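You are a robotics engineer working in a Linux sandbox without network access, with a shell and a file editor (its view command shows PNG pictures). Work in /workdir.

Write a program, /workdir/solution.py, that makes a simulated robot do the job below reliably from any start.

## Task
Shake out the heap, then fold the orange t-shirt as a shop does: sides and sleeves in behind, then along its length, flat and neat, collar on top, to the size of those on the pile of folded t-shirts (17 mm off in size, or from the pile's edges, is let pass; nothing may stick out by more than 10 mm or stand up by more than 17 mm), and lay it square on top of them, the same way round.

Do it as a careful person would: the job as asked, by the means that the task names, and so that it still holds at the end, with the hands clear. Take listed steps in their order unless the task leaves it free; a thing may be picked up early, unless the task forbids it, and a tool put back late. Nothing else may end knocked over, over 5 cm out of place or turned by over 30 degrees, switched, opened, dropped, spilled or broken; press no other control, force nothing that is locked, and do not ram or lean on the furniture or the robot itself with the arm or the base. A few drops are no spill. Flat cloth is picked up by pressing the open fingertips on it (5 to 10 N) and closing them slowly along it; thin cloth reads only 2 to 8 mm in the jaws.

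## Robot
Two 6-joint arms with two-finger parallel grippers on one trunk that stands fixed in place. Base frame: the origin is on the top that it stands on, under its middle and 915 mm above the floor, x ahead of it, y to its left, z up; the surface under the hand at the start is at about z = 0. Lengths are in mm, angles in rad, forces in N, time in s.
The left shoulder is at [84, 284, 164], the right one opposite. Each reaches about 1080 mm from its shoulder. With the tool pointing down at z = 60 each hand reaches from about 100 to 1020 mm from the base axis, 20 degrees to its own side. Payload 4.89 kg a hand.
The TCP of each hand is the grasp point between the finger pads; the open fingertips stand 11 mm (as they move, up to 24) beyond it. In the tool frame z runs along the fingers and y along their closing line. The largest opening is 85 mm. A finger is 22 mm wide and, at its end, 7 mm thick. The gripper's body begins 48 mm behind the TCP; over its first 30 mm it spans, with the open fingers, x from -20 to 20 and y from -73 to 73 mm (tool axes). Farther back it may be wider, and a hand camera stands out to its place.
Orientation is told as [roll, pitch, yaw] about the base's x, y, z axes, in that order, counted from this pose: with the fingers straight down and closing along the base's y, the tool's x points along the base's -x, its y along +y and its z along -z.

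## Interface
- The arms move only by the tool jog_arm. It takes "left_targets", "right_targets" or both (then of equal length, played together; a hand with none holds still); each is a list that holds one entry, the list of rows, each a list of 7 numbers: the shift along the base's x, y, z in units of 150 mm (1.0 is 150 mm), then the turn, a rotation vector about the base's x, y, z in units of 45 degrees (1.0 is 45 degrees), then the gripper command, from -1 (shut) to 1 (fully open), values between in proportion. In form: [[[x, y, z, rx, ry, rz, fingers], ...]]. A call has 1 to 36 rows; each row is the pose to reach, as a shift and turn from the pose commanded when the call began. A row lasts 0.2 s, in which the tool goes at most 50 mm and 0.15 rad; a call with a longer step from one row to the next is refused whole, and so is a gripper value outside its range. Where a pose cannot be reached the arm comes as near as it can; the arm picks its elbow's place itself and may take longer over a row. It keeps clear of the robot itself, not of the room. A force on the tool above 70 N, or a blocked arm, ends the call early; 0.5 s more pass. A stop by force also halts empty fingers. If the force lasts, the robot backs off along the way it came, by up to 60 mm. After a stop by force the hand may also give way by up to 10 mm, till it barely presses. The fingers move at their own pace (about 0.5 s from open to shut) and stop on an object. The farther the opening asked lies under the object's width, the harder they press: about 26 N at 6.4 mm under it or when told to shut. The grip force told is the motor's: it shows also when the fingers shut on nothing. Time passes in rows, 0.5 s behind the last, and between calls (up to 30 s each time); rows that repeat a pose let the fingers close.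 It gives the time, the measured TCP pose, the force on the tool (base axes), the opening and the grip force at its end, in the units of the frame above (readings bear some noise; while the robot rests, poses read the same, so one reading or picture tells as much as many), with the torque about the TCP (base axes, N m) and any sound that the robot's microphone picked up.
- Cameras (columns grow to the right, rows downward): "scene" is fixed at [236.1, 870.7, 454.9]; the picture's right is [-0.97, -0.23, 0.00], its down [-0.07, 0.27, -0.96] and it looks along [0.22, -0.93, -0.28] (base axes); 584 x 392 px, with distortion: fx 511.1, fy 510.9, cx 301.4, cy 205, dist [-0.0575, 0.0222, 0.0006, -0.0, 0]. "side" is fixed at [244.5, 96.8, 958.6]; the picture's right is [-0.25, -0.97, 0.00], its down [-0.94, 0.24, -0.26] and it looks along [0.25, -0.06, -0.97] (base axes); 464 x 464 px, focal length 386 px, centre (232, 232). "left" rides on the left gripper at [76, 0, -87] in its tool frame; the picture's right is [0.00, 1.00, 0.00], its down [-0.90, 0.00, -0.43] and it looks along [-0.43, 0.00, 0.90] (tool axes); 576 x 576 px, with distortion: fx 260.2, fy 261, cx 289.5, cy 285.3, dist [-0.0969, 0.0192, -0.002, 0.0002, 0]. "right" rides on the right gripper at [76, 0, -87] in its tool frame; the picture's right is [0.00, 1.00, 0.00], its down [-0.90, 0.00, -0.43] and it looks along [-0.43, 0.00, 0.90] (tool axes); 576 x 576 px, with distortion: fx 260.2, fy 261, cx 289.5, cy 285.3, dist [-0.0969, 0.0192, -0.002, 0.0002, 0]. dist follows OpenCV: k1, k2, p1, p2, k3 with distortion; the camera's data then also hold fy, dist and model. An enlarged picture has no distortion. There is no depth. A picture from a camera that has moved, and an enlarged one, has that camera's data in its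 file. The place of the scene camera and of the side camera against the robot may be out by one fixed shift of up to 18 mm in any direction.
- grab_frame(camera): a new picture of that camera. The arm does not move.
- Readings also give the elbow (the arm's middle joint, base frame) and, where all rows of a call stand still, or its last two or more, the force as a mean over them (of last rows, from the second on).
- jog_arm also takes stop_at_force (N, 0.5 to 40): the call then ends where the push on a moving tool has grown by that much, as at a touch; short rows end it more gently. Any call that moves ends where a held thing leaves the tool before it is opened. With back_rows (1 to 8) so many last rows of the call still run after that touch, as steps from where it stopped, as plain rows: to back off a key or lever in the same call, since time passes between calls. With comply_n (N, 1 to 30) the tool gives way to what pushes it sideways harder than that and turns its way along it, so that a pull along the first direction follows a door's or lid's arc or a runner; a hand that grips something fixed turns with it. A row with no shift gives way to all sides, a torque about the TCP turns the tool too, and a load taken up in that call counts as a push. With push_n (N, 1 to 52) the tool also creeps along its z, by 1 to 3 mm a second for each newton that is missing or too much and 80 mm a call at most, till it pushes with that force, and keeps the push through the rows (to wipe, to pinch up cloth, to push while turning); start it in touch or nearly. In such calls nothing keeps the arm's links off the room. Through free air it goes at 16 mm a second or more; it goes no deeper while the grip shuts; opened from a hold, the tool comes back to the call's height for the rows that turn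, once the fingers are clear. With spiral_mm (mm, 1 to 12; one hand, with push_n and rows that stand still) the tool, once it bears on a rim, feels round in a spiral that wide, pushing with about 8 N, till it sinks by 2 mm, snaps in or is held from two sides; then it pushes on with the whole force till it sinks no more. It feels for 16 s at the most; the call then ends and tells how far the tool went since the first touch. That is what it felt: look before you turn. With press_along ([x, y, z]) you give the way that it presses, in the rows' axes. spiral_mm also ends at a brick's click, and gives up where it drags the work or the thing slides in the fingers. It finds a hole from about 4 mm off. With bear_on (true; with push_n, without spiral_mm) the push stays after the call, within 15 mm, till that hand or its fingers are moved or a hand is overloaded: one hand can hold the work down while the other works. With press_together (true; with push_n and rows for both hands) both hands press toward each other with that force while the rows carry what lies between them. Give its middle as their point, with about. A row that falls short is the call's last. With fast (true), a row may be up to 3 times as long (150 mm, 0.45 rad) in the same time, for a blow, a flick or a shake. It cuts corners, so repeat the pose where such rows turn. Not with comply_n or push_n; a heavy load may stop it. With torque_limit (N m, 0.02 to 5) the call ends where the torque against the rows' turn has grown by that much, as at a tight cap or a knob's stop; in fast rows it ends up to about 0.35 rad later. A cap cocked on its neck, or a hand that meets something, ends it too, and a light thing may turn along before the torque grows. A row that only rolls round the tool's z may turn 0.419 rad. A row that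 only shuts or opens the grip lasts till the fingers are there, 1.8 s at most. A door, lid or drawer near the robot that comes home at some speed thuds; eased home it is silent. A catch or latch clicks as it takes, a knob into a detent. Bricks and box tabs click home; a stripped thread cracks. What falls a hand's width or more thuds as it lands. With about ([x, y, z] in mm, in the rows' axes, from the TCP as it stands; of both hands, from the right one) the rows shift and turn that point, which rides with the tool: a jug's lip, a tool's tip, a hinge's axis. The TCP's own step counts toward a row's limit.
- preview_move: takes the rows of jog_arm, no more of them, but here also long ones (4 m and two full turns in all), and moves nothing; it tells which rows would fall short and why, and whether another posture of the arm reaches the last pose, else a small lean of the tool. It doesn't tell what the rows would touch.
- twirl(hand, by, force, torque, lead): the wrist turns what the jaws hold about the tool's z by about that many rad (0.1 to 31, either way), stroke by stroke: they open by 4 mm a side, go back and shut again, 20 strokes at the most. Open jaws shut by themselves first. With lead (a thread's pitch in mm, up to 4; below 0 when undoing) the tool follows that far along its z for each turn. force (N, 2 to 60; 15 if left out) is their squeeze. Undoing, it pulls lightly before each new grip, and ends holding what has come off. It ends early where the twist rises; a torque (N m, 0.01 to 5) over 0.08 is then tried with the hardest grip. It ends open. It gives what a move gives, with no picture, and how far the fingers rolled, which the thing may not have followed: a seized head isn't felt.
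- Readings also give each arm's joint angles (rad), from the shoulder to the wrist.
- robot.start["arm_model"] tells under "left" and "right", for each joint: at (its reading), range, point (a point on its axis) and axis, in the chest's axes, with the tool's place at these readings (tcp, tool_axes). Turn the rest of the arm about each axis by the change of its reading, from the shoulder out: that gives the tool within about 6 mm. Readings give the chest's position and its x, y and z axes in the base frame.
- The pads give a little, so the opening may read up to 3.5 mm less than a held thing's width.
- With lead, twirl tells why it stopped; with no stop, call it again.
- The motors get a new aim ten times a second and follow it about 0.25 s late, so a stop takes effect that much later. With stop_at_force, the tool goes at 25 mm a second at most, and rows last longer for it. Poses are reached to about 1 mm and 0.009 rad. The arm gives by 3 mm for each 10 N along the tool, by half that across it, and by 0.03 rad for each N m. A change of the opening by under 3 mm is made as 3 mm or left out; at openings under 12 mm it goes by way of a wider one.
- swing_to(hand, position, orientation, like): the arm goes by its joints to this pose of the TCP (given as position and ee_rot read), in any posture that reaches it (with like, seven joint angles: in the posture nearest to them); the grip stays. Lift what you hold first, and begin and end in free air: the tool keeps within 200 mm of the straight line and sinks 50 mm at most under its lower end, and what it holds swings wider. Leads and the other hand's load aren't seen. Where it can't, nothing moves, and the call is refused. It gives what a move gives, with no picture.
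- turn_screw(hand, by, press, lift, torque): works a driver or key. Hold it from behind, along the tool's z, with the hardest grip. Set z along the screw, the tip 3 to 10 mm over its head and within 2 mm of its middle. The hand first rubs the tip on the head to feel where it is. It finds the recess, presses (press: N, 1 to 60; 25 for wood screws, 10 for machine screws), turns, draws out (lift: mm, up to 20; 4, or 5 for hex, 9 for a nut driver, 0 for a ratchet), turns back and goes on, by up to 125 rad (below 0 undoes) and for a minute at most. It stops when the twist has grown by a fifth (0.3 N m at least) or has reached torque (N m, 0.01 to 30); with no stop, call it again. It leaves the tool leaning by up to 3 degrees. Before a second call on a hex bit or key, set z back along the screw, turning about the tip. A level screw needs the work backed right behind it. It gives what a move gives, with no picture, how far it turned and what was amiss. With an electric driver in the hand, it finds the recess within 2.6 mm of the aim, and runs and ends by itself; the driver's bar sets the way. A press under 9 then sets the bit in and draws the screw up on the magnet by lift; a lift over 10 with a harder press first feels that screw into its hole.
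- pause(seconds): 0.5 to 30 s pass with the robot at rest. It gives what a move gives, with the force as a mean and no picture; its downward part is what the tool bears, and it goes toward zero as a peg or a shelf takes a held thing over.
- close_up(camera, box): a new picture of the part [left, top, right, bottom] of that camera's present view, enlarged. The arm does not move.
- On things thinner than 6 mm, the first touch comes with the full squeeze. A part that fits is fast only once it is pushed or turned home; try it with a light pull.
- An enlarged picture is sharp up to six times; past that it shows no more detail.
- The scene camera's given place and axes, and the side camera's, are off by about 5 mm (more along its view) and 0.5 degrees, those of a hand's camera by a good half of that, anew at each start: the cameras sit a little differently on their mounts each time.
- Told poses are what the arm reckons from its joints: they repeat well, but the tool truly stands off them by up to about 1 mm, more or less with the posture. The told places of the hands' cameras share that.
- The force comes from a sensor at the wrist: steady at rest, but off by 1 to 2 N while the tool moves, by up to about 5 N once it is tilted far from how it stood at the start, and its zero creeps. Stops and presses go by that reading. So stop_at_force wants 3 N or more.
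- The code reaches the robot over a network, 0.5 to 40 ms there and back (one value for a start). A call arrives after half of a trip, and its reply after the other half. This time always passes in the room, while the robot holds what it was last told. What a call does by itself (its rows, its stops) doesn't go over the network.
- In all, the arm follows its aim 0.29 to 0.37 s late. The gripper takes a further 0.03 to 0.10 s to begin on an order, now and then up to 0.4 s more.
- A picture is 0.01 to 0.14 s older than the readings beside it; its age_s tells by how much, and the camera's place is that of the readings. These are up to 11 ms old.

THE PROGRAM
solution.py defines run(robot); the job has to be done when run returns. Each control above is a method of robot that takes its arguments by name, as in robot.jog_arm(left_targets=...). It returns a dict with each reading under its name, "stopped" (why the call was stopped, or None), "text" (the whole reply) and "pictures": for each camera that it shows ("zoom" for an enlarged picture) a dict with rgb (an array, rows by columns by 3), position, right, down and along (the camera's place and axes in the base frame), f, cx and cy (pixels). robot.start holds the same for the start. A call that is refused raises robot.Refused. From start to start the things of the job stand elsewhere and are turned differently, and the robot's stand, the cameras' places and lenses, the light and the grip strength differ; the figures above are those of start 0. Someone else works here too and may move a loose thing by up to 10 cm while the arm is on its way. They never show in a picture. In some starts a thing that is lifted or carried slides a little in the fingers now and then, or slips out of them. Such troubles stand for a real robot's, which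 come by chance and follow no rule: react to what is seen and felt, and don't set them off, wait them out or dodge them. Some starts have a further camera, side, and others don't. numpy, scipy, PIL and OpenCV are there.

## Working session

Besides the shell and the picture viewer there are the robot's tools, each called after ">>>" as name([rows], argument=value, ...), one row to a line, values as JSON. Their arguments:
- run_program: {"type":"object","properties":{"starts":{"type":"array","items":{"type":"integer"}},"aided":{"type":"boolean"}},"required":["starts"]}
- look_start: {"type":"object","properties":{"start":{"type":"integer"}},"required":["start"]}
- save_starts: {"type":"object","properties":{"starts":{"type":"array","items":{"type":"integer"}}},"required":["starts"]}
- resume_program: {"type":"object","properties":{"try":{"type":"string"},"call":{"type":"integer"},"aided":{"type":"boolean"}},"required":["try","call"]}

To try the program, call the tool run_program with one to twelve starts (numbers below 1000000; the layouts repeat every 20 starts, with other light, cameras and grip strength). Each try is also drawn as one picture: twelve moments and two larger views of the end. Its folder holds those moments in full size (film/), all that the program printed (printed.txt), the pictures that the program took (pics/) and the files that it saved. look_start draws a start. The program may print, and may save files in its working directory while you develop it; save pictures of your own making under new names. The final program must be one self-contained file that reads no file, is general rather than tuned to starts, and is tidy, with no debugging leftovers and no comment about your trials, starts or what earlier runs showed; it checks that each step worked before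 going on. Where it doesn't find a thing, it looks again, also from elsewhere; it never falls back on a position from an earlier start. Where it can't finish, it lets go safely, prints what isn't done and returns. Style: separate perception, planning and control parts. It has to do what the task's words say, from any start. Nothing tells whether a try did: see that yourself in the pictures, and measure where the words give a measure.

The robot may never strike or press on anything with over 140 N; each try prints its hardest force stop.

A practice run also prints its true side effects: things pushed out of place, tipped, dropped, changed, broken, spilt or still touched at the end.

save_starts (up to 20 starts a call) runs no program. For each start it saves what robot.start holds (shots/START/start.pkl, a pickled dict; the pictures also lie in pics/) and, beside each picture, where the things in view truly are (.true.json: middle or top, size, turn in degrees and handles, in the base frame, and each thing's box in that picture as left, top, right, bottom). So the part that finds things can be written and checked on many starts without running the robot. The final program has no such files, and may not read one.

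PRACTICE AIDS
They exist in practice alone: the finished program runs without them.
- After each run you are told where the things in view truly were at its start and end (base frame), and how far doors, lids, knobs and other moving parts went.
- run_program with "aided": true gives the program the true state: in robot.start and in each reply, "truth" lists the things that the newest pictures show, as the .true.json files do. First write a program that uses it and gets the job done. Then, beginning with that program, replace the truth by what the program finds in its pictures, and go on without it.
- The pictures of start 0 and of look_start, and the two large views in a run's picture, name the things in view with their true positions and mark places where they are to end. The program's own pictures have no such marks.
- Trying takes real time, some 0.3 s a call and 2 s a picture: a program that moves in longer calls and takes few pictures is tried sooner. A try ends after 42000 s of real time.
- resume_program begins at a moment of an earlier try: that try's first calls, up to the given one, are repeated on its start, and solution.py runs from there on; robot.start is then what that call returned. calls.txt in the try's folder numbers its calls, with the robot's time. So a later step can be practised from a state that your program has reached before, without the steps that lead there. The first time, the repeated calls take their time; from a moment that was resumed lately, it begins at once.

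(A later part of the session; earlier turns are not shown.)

```bash
cd /workdir && cat src/e_rig.py; cat dev/cfg.py; cat dev/hooks.py
```

```text
# ---------------------------------------------------------------- control

class Rig:
    """Moves both hands along checked paths and keeps track of what they were told."""

    def __init__(self, robot):
        self.robot, self.reply, self.body = robot, robot.start, Body(robot.start)
        self.at = {hand: state((0, 0), 0, opening=min(OPEN, robot.start[hand + "_width"])) for hand in HANDS}
        self.adopt_measured()

    def adopt_measured(self):
        for hand in HANDS:
            turned = Rotation.from_euler("xyz", self.reply[hand + "_ee_rot"])
            fingers = turned.apply([0, 0, -1.0])
            s = changed(self.at[hand], lean=unit(fingers[:2]) * np.arccos(np.clip(-fingers[2], -1, 1)))
            s[:3] = self.reply[hand + "_position"]
            s[3] += (attitude(s).inv() * turned).as_rotvec()[2]
            self.at[hand] = s

    def width(self, hand):
        return self.reply[hand + "_width"]

    def holds(self, hand):
        return self.at[hand][6] < 5 and self.width(hand) > 0.6

    def force(self, hand):
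        return np.array(self.reply[hand + "_ft_force"])

    def picture(self, hand):
        return self.robot.grab_frame(camera=hand)["pictures"][hand]

    def close_up(self, hand, point, half):
        """An enlarged picture of what lies round a point."""
        picture = self.picture(hand)
        middle, reach = project(picture, point), half * picture["f"] / np.linalg.norm(point - picture["position"])
        box = np.clip([middle - reach, middle + reach], 0, picture["rgb"].shape[1::-1]).astype(int)
        return self.robot.close_up(camera=hand, box=box.ravel().tolist())["pictures"]["zoom"]

    def clear(self, path):
        return self.body.rooms(path).min() >= min(Body.SAFE - 4, self.body.rooms(route(self.at, [{}], 1.0)).min() - 1)

    def reaches(self, legs):
        """Whether the robot itself finds nothing against the legs, once it is at the first one."""
        now, rows = dict(self.at), {hand: [] for hand in HANDS}
        for leg in [{hand: (now[hand] + legs[0][hand]) / 2 for hand in HANDS}] + legs:
            now.update(leg)
            for hand in HANDS:
                rows[hand].append(self.row(hand, now[hand]))
        try:
            text = self.robot.preview_move(**{hand + "_targets": [rows[hand]] for hand in HANDS})["text"]
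        except self.robot.Refused:
            return True
        return all(int(row) <= 2 for rows in re.findall(r"fall short: row ([\d, ]+)", text) for row in re.findall(r"\d+", rows))

    def play(self, path, **options):
        """Runs a path. Gives why it ended early, or None."""
        moving = [hand for hand in HANDS if not np.allclose(path[hand], self.at[hand])] or HANDS
        done, count = 0, len(path["left"])
        while done < count:
            end = min(done + 36, count)
            while max(abs(path[hand][done:end, 3] - self.at[hand][3]).max() for hand in moving) > 2.6:
                end -= 1
            targets = {hand + "_targets": [[self.row(hand, s) for s in path[hand][done:end]]] for hand in moving}
            try:
                self.reply = self.robot.jog_arm(**targets, **options)
            except self.robot.Refused as refusal:
                return str(refusal)
            self.at = {hand: path[hand][end - 1].copy() for hand in HANDS}
            trouble = self.reply["stopped"] or ("out of reach" if "out of reach" in self.reply["text"] else None)
            if trouble:
                self.reply = self.robot.pause(seconds=0.5)
                self.adopt_measured()
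                return trouble
            done = end
        return None

    def row(self, hand, s):
        turned = (attitude(s) * attitude(self.at[hand]).inv()).as_rotvec()
        return [*((s[:3] - self.at[hand][:3]) / 150).tolist(), *(turned / (np.pi / 4)).tolist(),
                float(np.clip(s[6] / OPEN * 2 - 1, -1, 1))]

    def move(self, *legs, step=45.0, **options):
        """Runs the legs if they are clear; steps of over 50 mm make a fast move."""
        path = route(self.at, legs, step)
        if not self.clear(path):
            raise Setback("the arms have no room for a move")
        trouble = self.play(path, **options, **({"fast": True} if step > 50 else {}))
        if trouble and "stop_at_force" not in options:
            raise Setback(trouble)
        return trouble

    def travel(self, goals, step=110.0):
        """Takes free hands to their goals: together, in turn, or by way of their own sides."""
        raised = {hand: changed(self.at[hand], z=max(self.at[hand][2], 110)) for hand in goals}
        above = {hand: changed(goals[hand], z=max(goals[hand][2], 110)) for hand in goals}
        aside = {hand: state((380, SIDE[hand] * 330), 380, opening=goals[hand][6]) for hand in goals}
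        in_turn = [[{hand: above[hand]} for hand in order if hand in goals] for order in (HANDS, HANDS[::-1])]
        for middle in ([above], *in_turn, [aside, above], *([aside, *legs] for legs in in_turn)):
            legs, now = [], dict(self.at)
            for leg in (raised, *middle, goals):
                if not all(np.allclose(s, now[hand]) for hand, s in leg.items()):
                    legs.append(leg)
                    now.update(leg)
            if not legs:
                return
            if self.clear(route(self.at, legs, step)):
                self.move(*legs, step=step)
                return
        raise Setback("the arms have no way to a place")


_L = [21, 28, 23, 32, 34, 37, 38, 39, 20, 25, 31, 27]
_K = _L.index(START) if START in _L else START % 12
TIME = 300.0
LAST.update(pats=3 * (_K % 2), redo=int(_K in (2, 5, 8)))
log("pats", LAST["pats"], "redo", LAST["redo"])
import os, time, pickle
_T0 = time.time()
def log(*a):
    with open("log.txt", "a") as f: print(*a, file=f)
def _start():
    import re
    m = re.search(r"start(\d+)", os.getcwd())
    return int(m[1]) if m else 0
START = _start()
TRUTH = {}
def truth_of(r):
    t = r.get("truth")
    if t:
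        for o in (t["things"] if isinstance(t, dict) else t): TRUTH[o["name"]] = o
def say(rig, tag=""):
    r = rig.reply
    log(f"[{tag}] t={r['clock']:.1f} real={time.time()-_T0:.0f}", *[f"{h[0].upper()} {np.round(r[h + '_position']).astype(int).tolist()} F{r[h + '_ft_force']} w{r[h + '_width']}" for h in HANDS])
def tell():
    o = TRUTH.get("orange t-shirt")
    if o: log("    truth", np.array(o["own_corners"]).astype(int).tolist(), "neck", o["neck"], "open", o["lies_open"], "top", o["top_z"], "hull", np.array(o["corners"]).astype(int).tolist())
class Spy:
    def __init__(s, robot): s._r, s.n = robot, 0; truth_of(robot.start)
    def __getattr__(s, k):
        v = getattr(s._r, k)
        if k in ("start", "Refused"): return v
        def f(**kw):
            s.n += 1
            r = v(**kw); truth_of(r)
            bad = [l for l in r["text"].splitlines() if "reach" in l or "sound" in l or "short" in l]
            bad = [b for b in bad if "every row is in reach" not in b]
            if r.get("stopped") or bad: log("    !!", s.n, k[:7], r.get('clock'), (r.get("stopped") or "")[:150], *[b[:170] for b in bad])
            return r
        return f
def zoom(rig, cam, point, half, name):
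    pic = rig.robot.start["pictures"].get(cam) if cam in ("scene", "side") else None
    pic = pic or rig.robot.grab_frame(camera=cam)["pictures"][cam]
    u, v = project(pic, np.array(point, float)); r = half * pic["f"] / np.linalg.norm(np.array(point) - pic["position"])
    H, W = pic["rgb"].shape[:2]
    box = [int(max(0, u - r)), int(max(0, v - r)), int(min(W, u + r)), int(min(H, v + r))]
    try: cv2.imwrite(name + ".png", rig.robot.close_up(camera=cam, box=box)["pictures"]["zoom"]["rgb"][:, :, ::-1])
    except rig.robot.Refused as e: log("zoom refused", e)
_N = [0]
def snap(o, lay=None, marks=(), text="", rings=()):
    _N[0] += 1
    im = cv2.resize(o.rgb[:, :, ::-1], None, fx=1.5, fy=1.5, interpolation=cv2.INTER_CUBIC)
    px = lambda P: tuple(np.rint((o.grid.cells(np.asarray(P, float))[::-1] + 0.5) * 1.5 - 0.5).astype(int).tolist())
    for p in o.edge[::2]: cv2.circle(im, px(p), 0, (255, 255, 255), -1)
    if lay is not None:
        for u, p in zip(EDGE[::2], lay.place(EDGE)[::2]): cv2.circle(im, px(p), 1, (255, 0, 0) if u[1] < -430 else (0, 160, 0) if u[1] > -45 else (0, 0, 0), -1)
    for p in marks: cv2.circle(im, px(p), 5, (0, 255, 255), 1)
    for b in rings: cv2.polylines(im, [np.array([px(b.at(a * b.length / 2, s * b.width / 2)) for a, s in ((1, 1), (1, -1), (-1, -1), (-1, 1))])], True, (255, 255, 0), 1)
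    text = f"s{START} v{_N[0]} {text}"
    cv2.putText(im, text, (4, im.shape[0] - 8), 0, 0.6, (0, 0, 0), 3); cv2.putText(im, text, (4, im.shape[0] - 8), 0, 0.6, (0, 255, 255), 1)
    cv2.imwrite(f"v{_N[0]:02d}.png", im); log(f"  v{_N[0]}", text); tell()
def load_pic(path):
    import json
    p = json.load(open(path[:-4] + ".json")); p["rgb"] = cv2.imread(path)[:, :, ::-1].copy()
    return p


def wrap_fn(owner, name, before=None, after=None):
    old = owner[name] if isinstance(owner, dict) else getattr(owner, name)
    def new(*a, **k):
        if before: before(*a, **k)
        r = old(*a, **k)
        if after: after(r, *a, **k)
        return r
    if isinstance(owner, dict): owner[name] = new
    else: setattr(owner, name, new)
LAST = dict(o=None, lay=None, text="", stage=0, n=0, pats=0, redo=0)
def _outline(r, o, pictures, grid, z=3.0): o.rgb = grid.colours(pictures[-1], z); LAST.update(o=o, lay=None, text="")
wrap_fn(Outline, "__init__", after=_outline)
def _lay(lay, o, *a):
    off = abs(o.depth(lay.flat(EDGE)))
    LAST.update(lay=lay, text=f"m{lay.matched:.0f} b{off[BODY_EDGE].max():.0f} f{o.shows_front:d}")
wrap_fn(globals(), "read_lay", after=_lay)
def _side(o, lay, side, half):
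    LAST.update(lay=lay, text=LAST["text"] + f" side {side} {half:.0f}")
    log("    sides", *[[round(sd * lay.own(o.rim(lay.flat((0, v)), sd * lay.across))[0]) for v in np.arange(-415, -50, 70)] for sd in (1, -1)])
wrap_fn(globals(), "side_folds", before=_side)
def _widths(o, b): return [round(float((o.rim(b.at(a * b.length), b.left) - o.rim(b.at(a * b.length), -b.left)) @ b.left)) for a in np.linspace(-0.45, 0.35, 6)]
def _strip(o, b, length): LAST.update(text=f"strip {b.width:.0f} x {b.length:.0f} r{ragged(o, b):.0f}", rings=[b]); log("    widths", _widths(o, b))
wrap_fn(globals(), "length_folds", before=_strip)
def _shape(job, o, b, pile):
    text = f"{b.width:.0f} x {b.length:.0f} r{ragged(o, b):.0f} d{shoulder_drop(o, b):.0f}"
    if o.grid is BESIDE:
        snap(o, None, [], f"laid {text} o{overhangs(o, pile).round().astype(int).tolist()} {np.degrees(heading(b.up) - heading(pile.up)):.0f}".replace(", ", ","), [b, pile]); log("    piles", piles())
        P = scan(job.rig, [*pile.middle, 55], "laid")
        job.rig.travel({"left": state((420, 250), 300, -np.pi / 2, lean=(0, 0.5))}); zoom(job.rig, "left", [*pile.middle, 45], 150, f"laid_side{LAST['n']}")
        if LAST["pats"]: pats(job, P, o, pile)
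        if LAST["redo"]: LAST["redo"] -= 1; raise Setback("forced redo")
    else:
        snap(o, None, [], "packet " + text, [b]); scan(job.rig, [*b.middle, 13], "packet"); LAST["o"] = None
wrap_fn(Job, "check_shape", before=_shape)
def _chosen(plan, job, groups):
    body = job.body
    if plan is None: log("    no plan"); return
    LAST.update(stage=0); t = type(plan).__name__
    if isinstance(plan, Relay): t = f"h{plan.hang:.0f} {np.degrees(plan.spin):.0f} {plan.drag.round().astype(int)}"
    if isinstance(plan, Carry): log("    leans", [np.degrees(np.r_[plan.path[k]["left"][4:6], plan.path[k]["right"][4:6]]).round().astype(int).tolist() for k in (4, 7, 11, -1)], "hang", round(plan.hang), "open", [round(g.opening) for g in plan.grips.values()], plan.grips["left"].slants)
    log("    room", round(body.room(plan)), {h: round(np.degrees(g.yaw)) for h, g in plan.grips.items()})
    if LAST["o"] is not None and not isinstance(plan, Carry): snap(LAST["o"], LAST["lay"], [g.anchor for g in plan.grips.values()], LAST["text"] + " " + t, LAST.pop("rings", ()))
wrap_fn(Job, "choose", after=_chosen)
wrap_fn(Rig, "reaches", after=lambda ok, *a: ok or log("    preview refuses"))
def scan(rig, middle, name, half=150):
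    out = []; LAST["n"] += 1
    for dx, dy in ((0, -70), (0, 70), (-100, 0)):
        rig.travel({"left": state((max(middle[0] + 130, 440) + dx, middle[1] + dy), 340 + middle[2]), "right": parked("right")})
        out.append(dict(rig.close_up("left", np.array(middle, float), 1.15 * half)))
    o = TRUTH.get("orange t-shirt", {})
    pickle.dump((middle, out, o.get("top_z")), open(f"{name}{LAST['n']}.pkl", "wb")); log("    scan", name, LAST["n"]); tell()
    return out
def sweep(pictures, grid, levels):
    blur = lambda a, s: cv2.GaussianBlur(a, (0, 0), s); scores = []
    for z in levels:
        vs = []
        for p in pictures:
            v = np.log(grid.colours(p, z).sum(-1, dtype=np.float32) + 10); v = blur(v, 0.8) - blur(v, 3.0); vs.append(v / np.sqrt(blur(v * v, 3.0) + 1e-5))
        scores.append(blur(np.min([blur(a * b, 2.0) for a, b in itertools.combinations(vs, 2)], 0), 2.5))
    s = np.array(scores); return np.asarray(levels)[s.argmax(0)], s.max(0)
def pats(job, P, o, pile):
    g = Grid(pile.middle[0] + np.array([-140, 140]), pile.middle[1] + np.array([-140, 140]), 1.0)
    z, c = sweep(P, g, np.arange(42, 104, 1.5)); z = ndi.median_filter(np.where((c > 0.3) & (o.depth(g.points) > 10), z, 0), 7); rig = job.rig
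    for k in range(LAST["pats"]):
        spot = g.points[np.unravel_index(np.argmax(z), z.shape)]; h = z.max(); z[np.linalg.norm(g.points - spot, axis=-1) < 45] = 0
        down = [fingertips(np.r_[spot, 47], yaw, lean, 20.0) for lean in ((0, 0), (-0.3, 0), (-0.6, 0)) for yaw in (0.0, -1.5)]
        down = [s for s in down if job.body.arms["left"].shape(s)[1] > 20]
        if not down: log("    pat unreachable", spot.round()); continue
        up = changed(down[0], (0, 0, 50)); rig.travel({"left": up}); rig.move({"left": changed(up, (0, 0, -25))})
        rig.move({"left": down[0]}, step=5.0, stop_at_force=8.0); say(rig, "pat"); rig.move({"left": up}); rig.travel({"left": state((440, 500), 395)}); rig.picture("left")
        log("    pat", spot.round(), h); tell()
    scan(rig, [*pile.middle, 55], "patted"); log("    piles", piles())
wrap_fn(Setback, "__init__", before=lambda s, *a: log("SETBACK", *a))
wrap_fn(Job, "pinch", after=lambda r, job, *a: say(job.rig, "pinched"))
wrap_fn(Job, "touch_down", after=lambda r, job, *a: any(r.values()) and log("    lifts", r))
wrap_fn(Grip, "firmer", before=lambda g: log("SETBACK-retry grip"))
def _near(r, pic, grid, spot, out):
    LAST["n"] += 1; im = pic["rgb"][:, :, ::-1].copy(); b = Block(spot, out, 0, 0)
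    cv2.polylines(im, [project(pic, np.array([[*b.at(a, s), 3] for a, s in ((25, 35), (25, -35), (-45, -35), (-45, 35))])).astype(np.int32)], True, (0, 0, 255) if r else (0, 255, 0), 2)
    cv2.imwrite(f"near{LAST['n']:02d}.png", im); log("SETBACK-near" if r else "    clear", LAST["n"]); tell()
wrap_fn(globals(), "cloth_near", after=_near)
def _stage(r, job, plan, *a):
    LAST["stage"] += 1; say(job.rig, "hold")
wrap_fn(Job, "run_stage", after=_stage)
def _pile(p, job):
    log("pile", p.middle.round(), np.degrees(heading(p.up)).round(1), round(p.width), round(p.length), p.top, piles())
def piles(): return [(o["centre"], o["yaw"] + 90, o["tilt"]) for k, o in TRUTH.items() if k.startswith("folded")]
wrap_fn(Job, "find_pile", after=_pile)
_run = run
def run(robot):
    try: _run(Spy(robot)); log("END")
    except Exception:
        import traceback
        log(traceback.format_exc()); print("error")
```

```bash
cd /workdir && cat src/f_job.py
```

```text
COUNTER, AROUND, BESIDE = Grid((60, 644), (-400, 400)), Grid((220, 680), (-400, 330)), Grid((60, 560), (280, 800))
PILE_VIEWS = (((400, 420), (380, 620)), ((340, 400), (320, 660)), ((470, 380), (440, 600)))
OFF_SIZE, OFF_EDGE, STICK_OUT, STAND_UP = 17.0, 17.0, 10.0, 17.0  # what the task lets pass
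MARGINS = (3.0, 2.0, 1.0, 0.0, 0.0)  # kept to these limits, attempt by attempt
TIME = 1500.0  # no new attempt begins after so many seconds


class Hands:
    """Looking, gripping and running plans."""

    def __init__(self, robot):
        self.rig = Rig(robot)
        self.body = self.rig.body

    def counter_views(self, shift=(0, 0, 0)):
        self.rig.travel({hand: changed(viewpoint(hand), shift) for hand in HANDS})
        return [self.rig.picture(hand) for hand in HANDS]

    def pile_views(self, places=PILE_VIEWS[0]):
        pictures = []
        for place in places:
            self.rig.travel({"left": state(place, 380), "right": viewpoint("right")})
            pictures.append(self.rig.picture("left"))
        return pictures

    def feel_top(self, pile):
        """The pile's height, felt with a fingertip."""
        above = fingertips(np.r_[pile.at(65, 55), pile.top + 30], 0.0, opening=15.0)
        self.rig.travel({"left": above})
        touched = self.rig.move({"left": changed(above, (0, 0, -45))}, step=5.0, stop_at_force=3.0)
        top = self.rig.at["left"][2] - tip_reach(15) + 1 if touched else pile.top + 10
        self.rig.move({"left": above})
        return top

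    def choose(self, groups):
        return next((plan for plan in self.body.safe(groups) if self.rig.reaches(plan.legs())), None)

    def plan(self, groups):
        plan = self.choose(groups)
        if plan is None:
            raise Setback("the arms cannot reach the shirt")
        return plan

    def touch_down(self, grips):
        """Sets the open fingers on the cloth. Gives how much higher than planned each hand has to stay."""
        lifts = {hand: 0.0 for hand in grips}
        self.rig.move({hand: grip.pose(1.0, grip.clearance) for hand, grip in grips.items()})
        while grips:
            stop = self.rig.move({hand: grip.pose(1.0) for hand, grip in grips.items()}, step=5.0, stop_at_force=12.0)
            stopped = [hand for hand in grips if stop and hand + " hand" in stop]
            lifts.update({hand: max(self.rig.at[hand][2] - grips[hand].pose(1.0)[2] - 2, 0) for hand in stopped})
            grips = {hand: grip for hand, grip in grips.items() if stopped and hand not in stopped}
        return lifts

    def pinch(self, grips):
        """Makes the grips; a hand that gets too little cloth tries again, deeper and firmer."""
        self.rig.travel({hand: grips[hand].hover() if hand in grips else parked(hand) for hand in HANDS if not self.rig.holds(hand)})
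        for _ in range(3):
            lifts = self.touch_down(grips)
            self.rig.move(*({hand: grip.pose(share, lifts[hand]) for hand, grip in grips.items()} for share in (0.75, 0.5, 0.25, 0, 0)))
            grips = {hand: grip.firmer() for hand, grip in grips.items() if self.rig.width(hand) < 1.15}
            if not grips:
                return
            self.rig.move({"rows": 3, **{hand: changed(self.rig.at[hand], (0, 0, 4), opening=grip.opening) for hand, grip in grips.items()}},
                          {hand: grip.hover() for hand, grip in grips.items()})
        raise Setback("the fingers do not get hold of the cloth")

    def run_stage(self, plan, legs, step):
        self.rig.move(*legs, step=step)
        if not all(map(self.rig.holds, plan.grips)):
            raise Setback("the cloth slipped from the fingers")

    def finish(self, plan, first=0):
        for stage in list(plan.stages())[first:]:
            self.run_stage(plan, *stage)
        self.rig.move(*plan.release())

    def perform(self, plan):
        self.pinch(plan.grips)
        self.finish(plan)

    def open(self, hands):
        self.rig.play(route(self.rig.at, [{"rows": 3, **{hand: changed(self.rig.at[hand], (0, 0, 5), opening=50) for hand in hands}}], 5.0))

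    def let_go(self):
        """Opens the fingers; what they hold in the air, one hand first trails on the counter."""
        hand = next((hand for hand in HANDS if self.rig.holds(hand) and self.rig.at[hand][2] > 95), None)
        try:
            if hand:
                self.open([OTHER[hand]])
                self.rig.travel({hand: changed(self.rig.at[hand], z=430), OTHER[hand]: changed(self.rig.at[OTHER[hand]], z=430)}, 70.0)
                self.rig.travel({hand: state((330, -SIDE[hand] * 40), 480, opening=0), OTHER[hand]: parked(OTHER[hand])}, 70.0)
                self.rig.travel({hand: state((330, SIDE[hand] * 220), 60, opening=0)}, 70.0)
        except Setback as setback:
            print("Letting go here:", setback)
        self.open(HANDS)


class Job(Hands):
    """The steps of the task, each one checked before the next."""

    def __init__(self, robot):
        super().__init__(robot)
        self.shakes, self.margin, self.last_chance = 0, 0.0, False

    def demand(self, what, measure, limit):
        if measure > limit - self.margin:
            if not self.last_chance:
                raise Setback(f"{what} by {measure:.0f} mm")
            print(f"Not as asked: {what} by {measure:.0f} mm")

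    def find_pile(self):
        for places in PILE_VIEWS:
            pictures = self.pile_views(places)
            pile = find_pile(pictures, BESIDE)
            if pile is not None:
                self.body.avoid("beyond the pile", things_round(pile, pictures, BESIDE))
                return pile
        raise Setback("the pile was not found")

    def find_shirt(self):
        """The shirt's outline on the counter; from the pile, the shirt is first fetched back."""
        for shift, places in zip(((0, 0, 0), (0, 0, 0), (60, 0, 90), (0, -80, 90), (0, 0, 0)), itertools.cycle(PILE_VIEWS)):
            with contextlib.suppress(Setback):
                pictures = self.counter_views(shift)
                outline = Outline(pictures, COUNTER)
                if "on the counter" not in self.body.things:
                    self.body.avoid("on the counter", things_on(AROUND, pictures, outline))
                return outline
            try:
                self.perform(self.plan(fetches(Outline(self.pile_views(places), BESIDE, 50.0))))
            except Setback:
                self.let_go()
        raise Setback("the shirt was not found")

    def shake_out(self, outline):
        """Dangles the shirt by one tip after another till it lies long, then spreads it between two."""
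        plans, self.shakes = dangles(outline, self.shakes % 3), self.shakes + 1
        for enough in (420, 380, 380, 300):
            plan = self.plan(plans)
            self.pinch(plan.grips)
            self.run_stage(plan, *next(plan.stages()))
            held, hand = plan.hand, OTHER[plan.hand]
            self.rig.travel({hand: viewpoint(hand)})
            outline = Outline([self.rig.picture(hand)], COUNTER)
            reach = np.linalg.norm(outline.edge - plan.end[:2], axis=1)
            grips = [{hand: tip_grip(outline, tip)} for tip in outline.edge[np.argsort(-reach)[:24:4]]]
            relay = reach.max() > enough and self.choose(first_relays(grips[0], {held: Grip(plan.end[:2], SIDE[held] * LEFT, 0.0)}))
            if relay:
                self.pinch({hand: relay.grips[hand]})
                return self.finish(relay)
            self.rig.move(*plan.release())
            plans = (map(Dangle, with_yaws(grip)) for grip in grips)
        raise Setback("the shirt does not come apart")

    def spread(self):
        """Brings the shirt to lie flat, face down, with its collar towards the robot."""
        misses, relays_in_a_row, plan = 0, 0, None
        for _ in range(16):
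            outline = self.find_shirt()
            hem_first, plan = plan is None or not plan.by_hem, None
            lay = read_lay(outline) if outline.area > 45000 else None
            if lay is not None and lay.matched > 380:
                if not outline.shows_front and lay.up @ AHEAD < -0.96 and np.linalg.norm(lay.flat((0, -LENGTH / 2)) - MIDDLE) < 35:
                    if abs(outline.depth(lay.flat(EDGE[BODY_EDGE]))).max() < 13 + 4 * misses:
                        return outline, lay
                    misses += 1
                if relays_in_a_row < 7:
                    plan = self.choose(flattening_relays(outline, lay, hem_first))
            relays_in_a_row = 0 if plan is None else relays_in_a_row + 1
            try:
                if plan is None:
                    self.shake_out(outline)
                else:
                    self.perform(plan)
            except Setback:
                self.let_go()
        raise Setback("the shirt does not lie flat")

    def fold_sides(self, outline, lay, pile):
        half_width = aim = pile.width / 2 - 4
        for side in (1, -1):
            self.perform(self.plan(side_folds(outline, lay, side, aim)))
            outline = Outline(self.counter_views(), COUNTER, 6.0)
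            lay = snug(outline, lay)
            reached = [side * lay.own(outline.rim(lay.flat((0, v)), side * lay.across))[0] for v in np.arange(-260, -50, 25)]
            aim = half_width + (half_width - np.median(reached)) / 2
        strip = box_round(outline.points, lay.up)
        self.demand("the width is off", abs(strip.width + 5 - pile.width), OFF_SIZE)
        self.demand("a side sticks out", ragged(outline, strip), STICK_OUT + 5)
        return outline, strip

    def check_shape(self, outline, packet, pile):
        self.demand("the width is off", abs(packet.width - pile.width), OFF_SIZE)
        self.demand("the length is off", abs(packet.length - pile.length), OFF_SIZE)
        self.demand("a side sticks out", ragged(outline, packet), STICK_OUT)
        self.demand("the hem sticks out", 12 - shoulder_drop(outline, packet), STICK_OUT)

    def see_packet(self, up, pile):
        outline = Outline(self.counter_views(), COUNTER, 13.0)
        packet = box_round(outline.filled(), up)
        self.check_shape(outline, packet, pile)
        return outline, packet

    def fold_length(self, outline, strip, pile):
        self.perform(self.plan(length_folds(outline, strip, pile.length - 7)))
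        return self.see_packet(-strip.up, pile)

    def carry(self, outline, packet, hem, pile):
        """Lays the folded shirt on the pile. If the hem stays behind, it is put back and gripped deeper."""
        for deeper in (0, 8, 16):
            plan = self.plan(carries(outline, packet, hem - packet.up * deeper, pile, self.body))
            self.pinch(plan.grips)
            self.run_stage(plan, *next(plan.stages()))
            if not any(cloth_near(self.rig.picture(hand), COUNTER, grip.anchor, grip.out) for hand, grip in plan.grips.items()):
                return self.finish(plan, 1)
            self.rig.move(*plan.putting_back(), step=40.0)
            outline, packet = self.see_packet(packet.up, pile)
        raise Setback("the fingers do not get hold of all layers")

    def check_laid(self, pile):
        outline = Outline(self.pile_views(), BESIDE, pile.top + 10)
        laid = box_round(outline.filled(), pile.up)
        self.check_shape(outline, laid, pile)
        self.demand("the shirt sticks out over the pile", overhangs(outline, pile).max(), STICK_OUT)
        self.demand("the shirt is short of the pile's edge", -overhangs(outline, pile).min(), OFF_EDGE)

    def attempt(self, pile):
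        outline, strip = self.fold_sides(*self.spread(), pile)
        outline, packet = self.fold_length(outline, strip, pile)
        top, pile = pile.top, self.find_pile()
        pile.top = top
        self.carry(outline, packet, strip.at(-strip.length / 2), pile)
        self.check_laid(pile)

    def do(self):
        pile = self.find_pile()
        pile.top = self.feel_top(pile)
        for count, self.margin in enumerate(MARGINS, 1):
            self.last_chance = count == len(MARGINS) or self.rig.reply["clock"] > TIME
            try:
                return self.attempt(pile)
            except Setback as setback:
                if self.last_chance:
                    raise
                print("Starting over:", setback)
                self.let_go()


def run(robot):
    job = Job(robot)
    try:
        job.do()
    except Setback as setback:
        print("Not done:", setback)
        job.let_go()
```

```bash
cd /workdir; cat dev/ed.py; cat dev/ov.sh; cat dev/dataset.py; cat dev/states.py; ls runs | tr '\n' ' '
```

```text
def sub(f, a, b):
    f = f if '/' in f else {'a':'src/a_base.py','b':'src/b_cam.py','c':'src/c_arms.py','d':'src/d_plan.py','e':'src/e_rig.py','f':'src/f_job.py','h':'dev/hooks.py'}[f]
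    s=open(f).read(); assert s.count(a)==1,(f,a[:60],s.count(a)); open(f,'w').write(s.replace(a,b))
def between(f, a, b, new):
    f = f if '/' in f else {'a':'src/a_base.py','b':'src/b_cam.py','c':'src/c_arms.py','d':'src/d_plan.py','e':'src/e_rig.py','f':'src/f_job.py','h':'dev/hooks.py'}[f]
    s=open(f).read(); i=s.index(a); j=s.index(b,i+1) if b else len(s); open(f,'w').write(s[:i]+new+s[j:])
#!/bin/sh
# overview of a batch: ov.sh RUN
for d in /workdir/runs/$1_start*; do echo "== ${d##*start}: $(head -1 $d/log.txt | cut -c1-100)"; grep -E '^  v|SETBACK|no plan|Traceback' $d/log.txt | cut -c1-90 | sed 's/^ *v[0-9]* s[0-9]* //' | tr '\n' '|' | cut -c1-${2:-700}; echo; done
# collects (outline, lay, true corners) of spread looks into /tmp/looks.pkl
import sys,re,pickle
runs=sys.argv[1:]; __name__='x'
exec(open('/workdir/dev/states.py').read())
out=[]
for run in runs:
  for d in sorted(glob.glob(f'/workdir/runs/{run}_start*')):
    S=int(d.split('start')[1]); T=open(d+'/log.txt').read()
    recs=re.findall(r'v\d+ s\d+ (v\d+) m(\d+) [^\n]*\n\s*truth (\[\[.*?\]\]) neck (\[.*?\])',T)
    for n,P in looks(run,S):
        if not recs: break
        o=Outline(P,COUNTER)
        if o.area<45000: continue
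        lay=read_lay(o)
        for i,(v,m,c,neck) in enumerate(recs[:2]):
            if int(m)==int(lay.matched):
                out.append((run,S,v,P,np.array(eval(c)),np.array(eval(neck)))); recs=recs[i+1:]; break
pickle.dump(out,open('/tmp/looks.pkl','wb')); print(len(out))
# replan on the looks of earlier runs: states.py run start...
import sys,glob,json,os
exec(open('/tmp/sol.py').read()); exec(open('/workdir/dev/why.py').read())
def load_pic(path):
    p = json.load(open(path[:-4] + ".json")); p["rgb"] = cv2.imread(path)[:, :, ::-1].copy(); return p
def looks(run,S):
    for f in sorted(glob.glob(f'/workdir/runs/{run}_start{S}/pics/*_left.png')):
        n=int(os.path.basename(f)[:3]); g=f.replace(f'{n:03d}_left',f'{n+1:03d}_right')
        if os.path.exists(g):
            a,b=load_pic(f),load_pic(g)
            if a['position'][2]>540 and b['position'][2]>540: yield n,[a,b]
if __name__=='__main__':
  for S in map(int,sys.argv[2:]):
    body=load(S%20); out=[]
    for n,P in looks(sys.argv[1],S):
        o=Outline(P,COUNTER)
        if o.area<88000 and o.area>45000 and n>90: continue
        lay=read_lay(o) if o.area>45000 else None
        if lay is None or lay.matched<=550: out.append('-'); continue
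        p=next(body.safe(flattening_relays(o,lay)),None)
        out.append(f"m{lay.matched:.0f}:"+("NONE" if p is None else f"h{p.hang:.0f},{np.degrees(p.spin):.0f},{'x' if abs(p.drag[0])>.7 else '+y' if p.drag[1]>0 else '-y'},r{body.room(p):.0f}"))
    print(S,*out,flush=True)
002_start0 003_start2 003_start8 004_start0 004_start2 004_start4 004_start7 005_start0 005_start10 005_start11 005_start13 005_start15 005_start16 005_start2 005_start4 005_start5 005_start6 005_start7 005_start9 006_start0 006_start10 006_start11 006_start13 006_start15 006_start16 006_start2 006_start4 006_start5 006_start6 006_start7 006_start9 007_start0 008_start15 009_start15 010_start0 010_start10 010_start11 010_start13 010_start15 010_start16 010_start2 010_start4 010_start5 010_start6 010_start7 010_start9 011_start0 011_start10 011_start11 011_start13 011_start15 011_start16 011_start2 011_start4 011_start5 011_start6 011_start7 011_start9 012_start0 012_start10 012_start11 012_start13 012_start15 012_start16 012_start2 012_start4 012_start5 012_start6 012_start7 012_start9 013_start2 014_start2 015_start0 015_start10 015_start11 015_start13 015_start15 015_start16 015_start2 015_start4 015_start5 015_start6 015_start7 015_start9 016_start0 016_start10 016_start11 016_start13 016_start15 016_start16 016_start2 016_start4 016_start5 016_start6 016_start7 016_start9 017_start21 017_start28 018_start8 
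```

```bash
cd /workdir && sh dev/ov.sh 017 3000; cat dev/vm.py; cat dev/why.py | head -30
```

```text
== 21: pats 0 redo 0
v1  Dangle|v2  h320 -2 [-1  0]|v3 m726 b195 f0 h380 -56 [0 1]|v4 m936 b33 f1 h416 -81 [1 0]|v5 m846 b37 f0 h416 -5 [1 0]|v6 m744 b35 f0 h416 1 [1 0]|v7 m990 b16 f0 side 1 88 Fold|v8  side -1 95 Fold|v9 strip 180 x 441 r5 Fold|v10 packet 197 x 214 r7 d17|SETBACK the length is off by 15 mm|v11  Dangle|v12  Dangle|v13  h320 5 [-1  0]|v14 m582 b169 f0 h380 -36 [0 1]|SETBACK-retry grip|SETBACK-retry grip|v15 m828 b30 f1 h416 -81 [1 0]|v16 m1194 b12 f0 side 1 88 Fold|v17  side -1 92 Fold|v18 strip 185 x 442 r9 Fold|v19 packet 191 x 219 r1 d14|SETBACK-near 3|v20 packet 196 x 218 r2 d10|v21 laid 192 x 215 r74 d13 o[-4,-14,4,12] 2|SETBACK a side sticks out by 74 mm|SETBACK the shirt is not in view|v22  Dangle|SETBACK-retry grip|SETBACK-retry grip|SETBACK-retry grip|SETBACK the fingers do not get hold of the cloth|SETBACK the shirt is not in view|v23  Dangle|v24 m264 b150 f1 Dangle|v25  h320 17 [-1  0]|v26 m534 b175 f0 h380 33 [0 1]|v27 m714 b34 f1 h416 -79 [1 0]|v28 m1158 b15 f0 h416 7 [1 0]|v29 m1230 b11 f0 side 1 88 Fold|v30  side -1 90 Fold|v31 strip 183 x 443 r7 Fold|v32 packet 190 x 224 r6 d12|SETBACK-near 9|v33 packet 190 x 222 r2 d12|v34 laid 186 x 225 r3 d30 o[5,-8,-1,9] 3|

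== 28: pats 3 redo 0
v1  Dangle|v2  h320 -2 [-1  0]|v3 m648 b195 f0 h394 124 [0 1]|v4 m570 b65 f0 h416 101 [1 0]|v5 m924 b41 f0 h380 82 [0 1]|SETBACK-retry grip|v6 m1314 b42 f1 h416 -85 [1 0]|v7 m570 b54 f0 h416 1 [1 0]|v8 m558 b37 f0 h416 -0 [1 0]|v9 m882 b18 f0 side 1 86 Fold|v10  side -1 91 Fold|SETBACK a side sticks out by 13 mm|    no plan|v11 m432 b148 f0 Dangle|v12  h320 2 [-1  0]|    no plan|v13 m402 b166 f1 Dangle|v14  h320 -0 [-1  0]|v15 m348 b153 f1 Dangle|v16  h320 9 [-1  0]|v17 m642 b160 f1 h394 25 [0 1]|v18 m678 b49 f1 h416 -81 [1 0]|v19 m648 b39 f0 h416 5 [1 0]|v20 m750 b35 f0 h416 1 [1 0]|v21 m798 b34 f0 h416 -1 [1 0]|v22 m792 b40 f0 h416 0 [1 0]|v23 m798 b39 f0 h416 0 [1 0]|v24 m828 b40 f0 Dangle|v25  h320 12 [-1  0]|v26 m816 b167 f0 h389 42 [0 1]|v27 m990 b16 f1 h416 -85 [1 0]|v28 m966 b27 f0 side 1 86 Fold|v29  side -1 80 Fold|v30 strip 188 x 441 r8 Fold|v31 packet 210 x 224 r2 d34|SETBACK the width is off by 30 mm|v32  Dangle|v33  Dangle|v34  h320 4 [-1  0]|v35 m906 b125 f0 h416 -1 [1 0]|v36 m1242 b4 f0 side 1 86 Fold|v37  side -1 85 Fold|v38 strip 174 x 441 r6 Fold|v39 packet 179 x 222 r4 d13|SETBACK stopped in row 18 (right hand): the arm was blocked (forearm on the other arm); th|SETBACK the arms have no way to a place|

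# vm.py out cols scale run start:v1,v2,...   (montage of cropped v pictures)
import sys,cv2,numpy as np,glob
out,cols,scale,run=sys.argv[1],int(sys.argv[2]),float(sys.argv[3]),sys.argv[4]
ims=[]
for a in sys.argv[5:]:
    s,_,v=a.partition(':'); fs=sorted(glob.glob(f'/workdir/runs/{run}_start{s}/v*.png'))
    if v:
        sel=[]
        for p in v.split(','):
            if '-' in p[1:]: lo,hi=p.split('-'); sel+=fs[int(lo)-1:int(hi)]
            else: sel.append(fs[int(p)-1] if int(p)>0 else fs[int(p)])
        fs=sel
    for f in fs:
        im=cv2.imread(f)
        if im.shape[1]==600:
            txt=im[-26:,:480].copy(); im=im[:,45:525].copy(); im[-26:]=txt
        im=cv2.resize(im,(int(480*scale),int(438*scale)),interpolation=cv2.INTER_AREA); ims.append(im)
while len(ims)%cols: ims.append(np.zeros_like(ims[0]))
cv2.imwrite(out,np.vstack([np.hstack(ims[i:i+cols]) for i in range(0,len(ims),cols)]))
# helpers for offline plan analysis: exec after solution.py
import pickle,os,inspect
def load(S=6):
    st=pickle.load(open(f'/workdir/shots/{S}/start.pkl','rb')); return Body(st)
_src=open('/workdir/src/c_arms.py').read()
_a=_src[_src.index('class Arm:'):_src.index('def route')].replace('class Arm:','class Arm2:').replace('room = min(self.upper','room = (self.upper')
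exec(_a)
NAMES='far near axis roll slope wrist2 self post table ahead things'.split()
def why(body,plan):
    start={hand: plan.grips[hand].hover() if hand in plan.grips else parked(hand) for hand in HANDS}
    legs=[{}, {hand: grip.pose(1.0) for hand, grip in plan.grips.items()}]+[leg for stage,_ in plan.stages() for leg in stage]+plan.release()
    path=route(start,[{h:l[h] for h in HANDS if h in l} for l in legs],90.0); best=(1e9,)
    for i in range(len(path['left'])):
        P={}
        for h in HANDS:
            P[h],r=Arm2.shape(body.arms[h],path[h][i]); k=int(np.argmin(r))
            best=min(best,(round(min(r[k],999)),f"{h} {NAMES[k]} row {i}/{len(path[h])} {path[h][i][:3].round()} yaw {np.degrees(path[h][i][3]):.0f}"))
        g=gaps(P['left'],Arm.RADII,P['right'],Arm.RADII)-5
        if g<best[0]:
            ij=min((gaps(P['left'][a:a+1],Arm.RADII[a:a+1],P['right'][b:b+1],Arm.RADII[b:b+1]),a,b) for a in range(11) for b in range(11))[1:]
            best=(round(g),f"arms {ij} row {i}/{len(path[h])} {path['left'][i][:3].round()} {path['right'][i][:3].round()}")
    return best
class Ideal:
    def __init__(s,lay,front=False): s.lay,s.shows_front=lay,front
    def depth(s,P):
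        P=np.asarray(P,float); return np.array([cv2.pointPolygonTest(PATTERN.astype(np.float32),tuple(map(float,p)),True) for p in s.lay.own(P.reshape(-1,2))]).reshape(P.shape[:-1])
    rim=Outline.rim
def lay_at(angle,middle):
    l=Lay(angle-np.pi/2,(0,0)); l.shift=np.array(middle,float)-l.flat((0,-LENGTH/2)); return l
```

```bash
cd /workdir && python3 dev/vm.py /tmp/m.png 5 0.62 017 28:4-9,17-23,27-28 21:4-7,15
```

```text
(no output)
```

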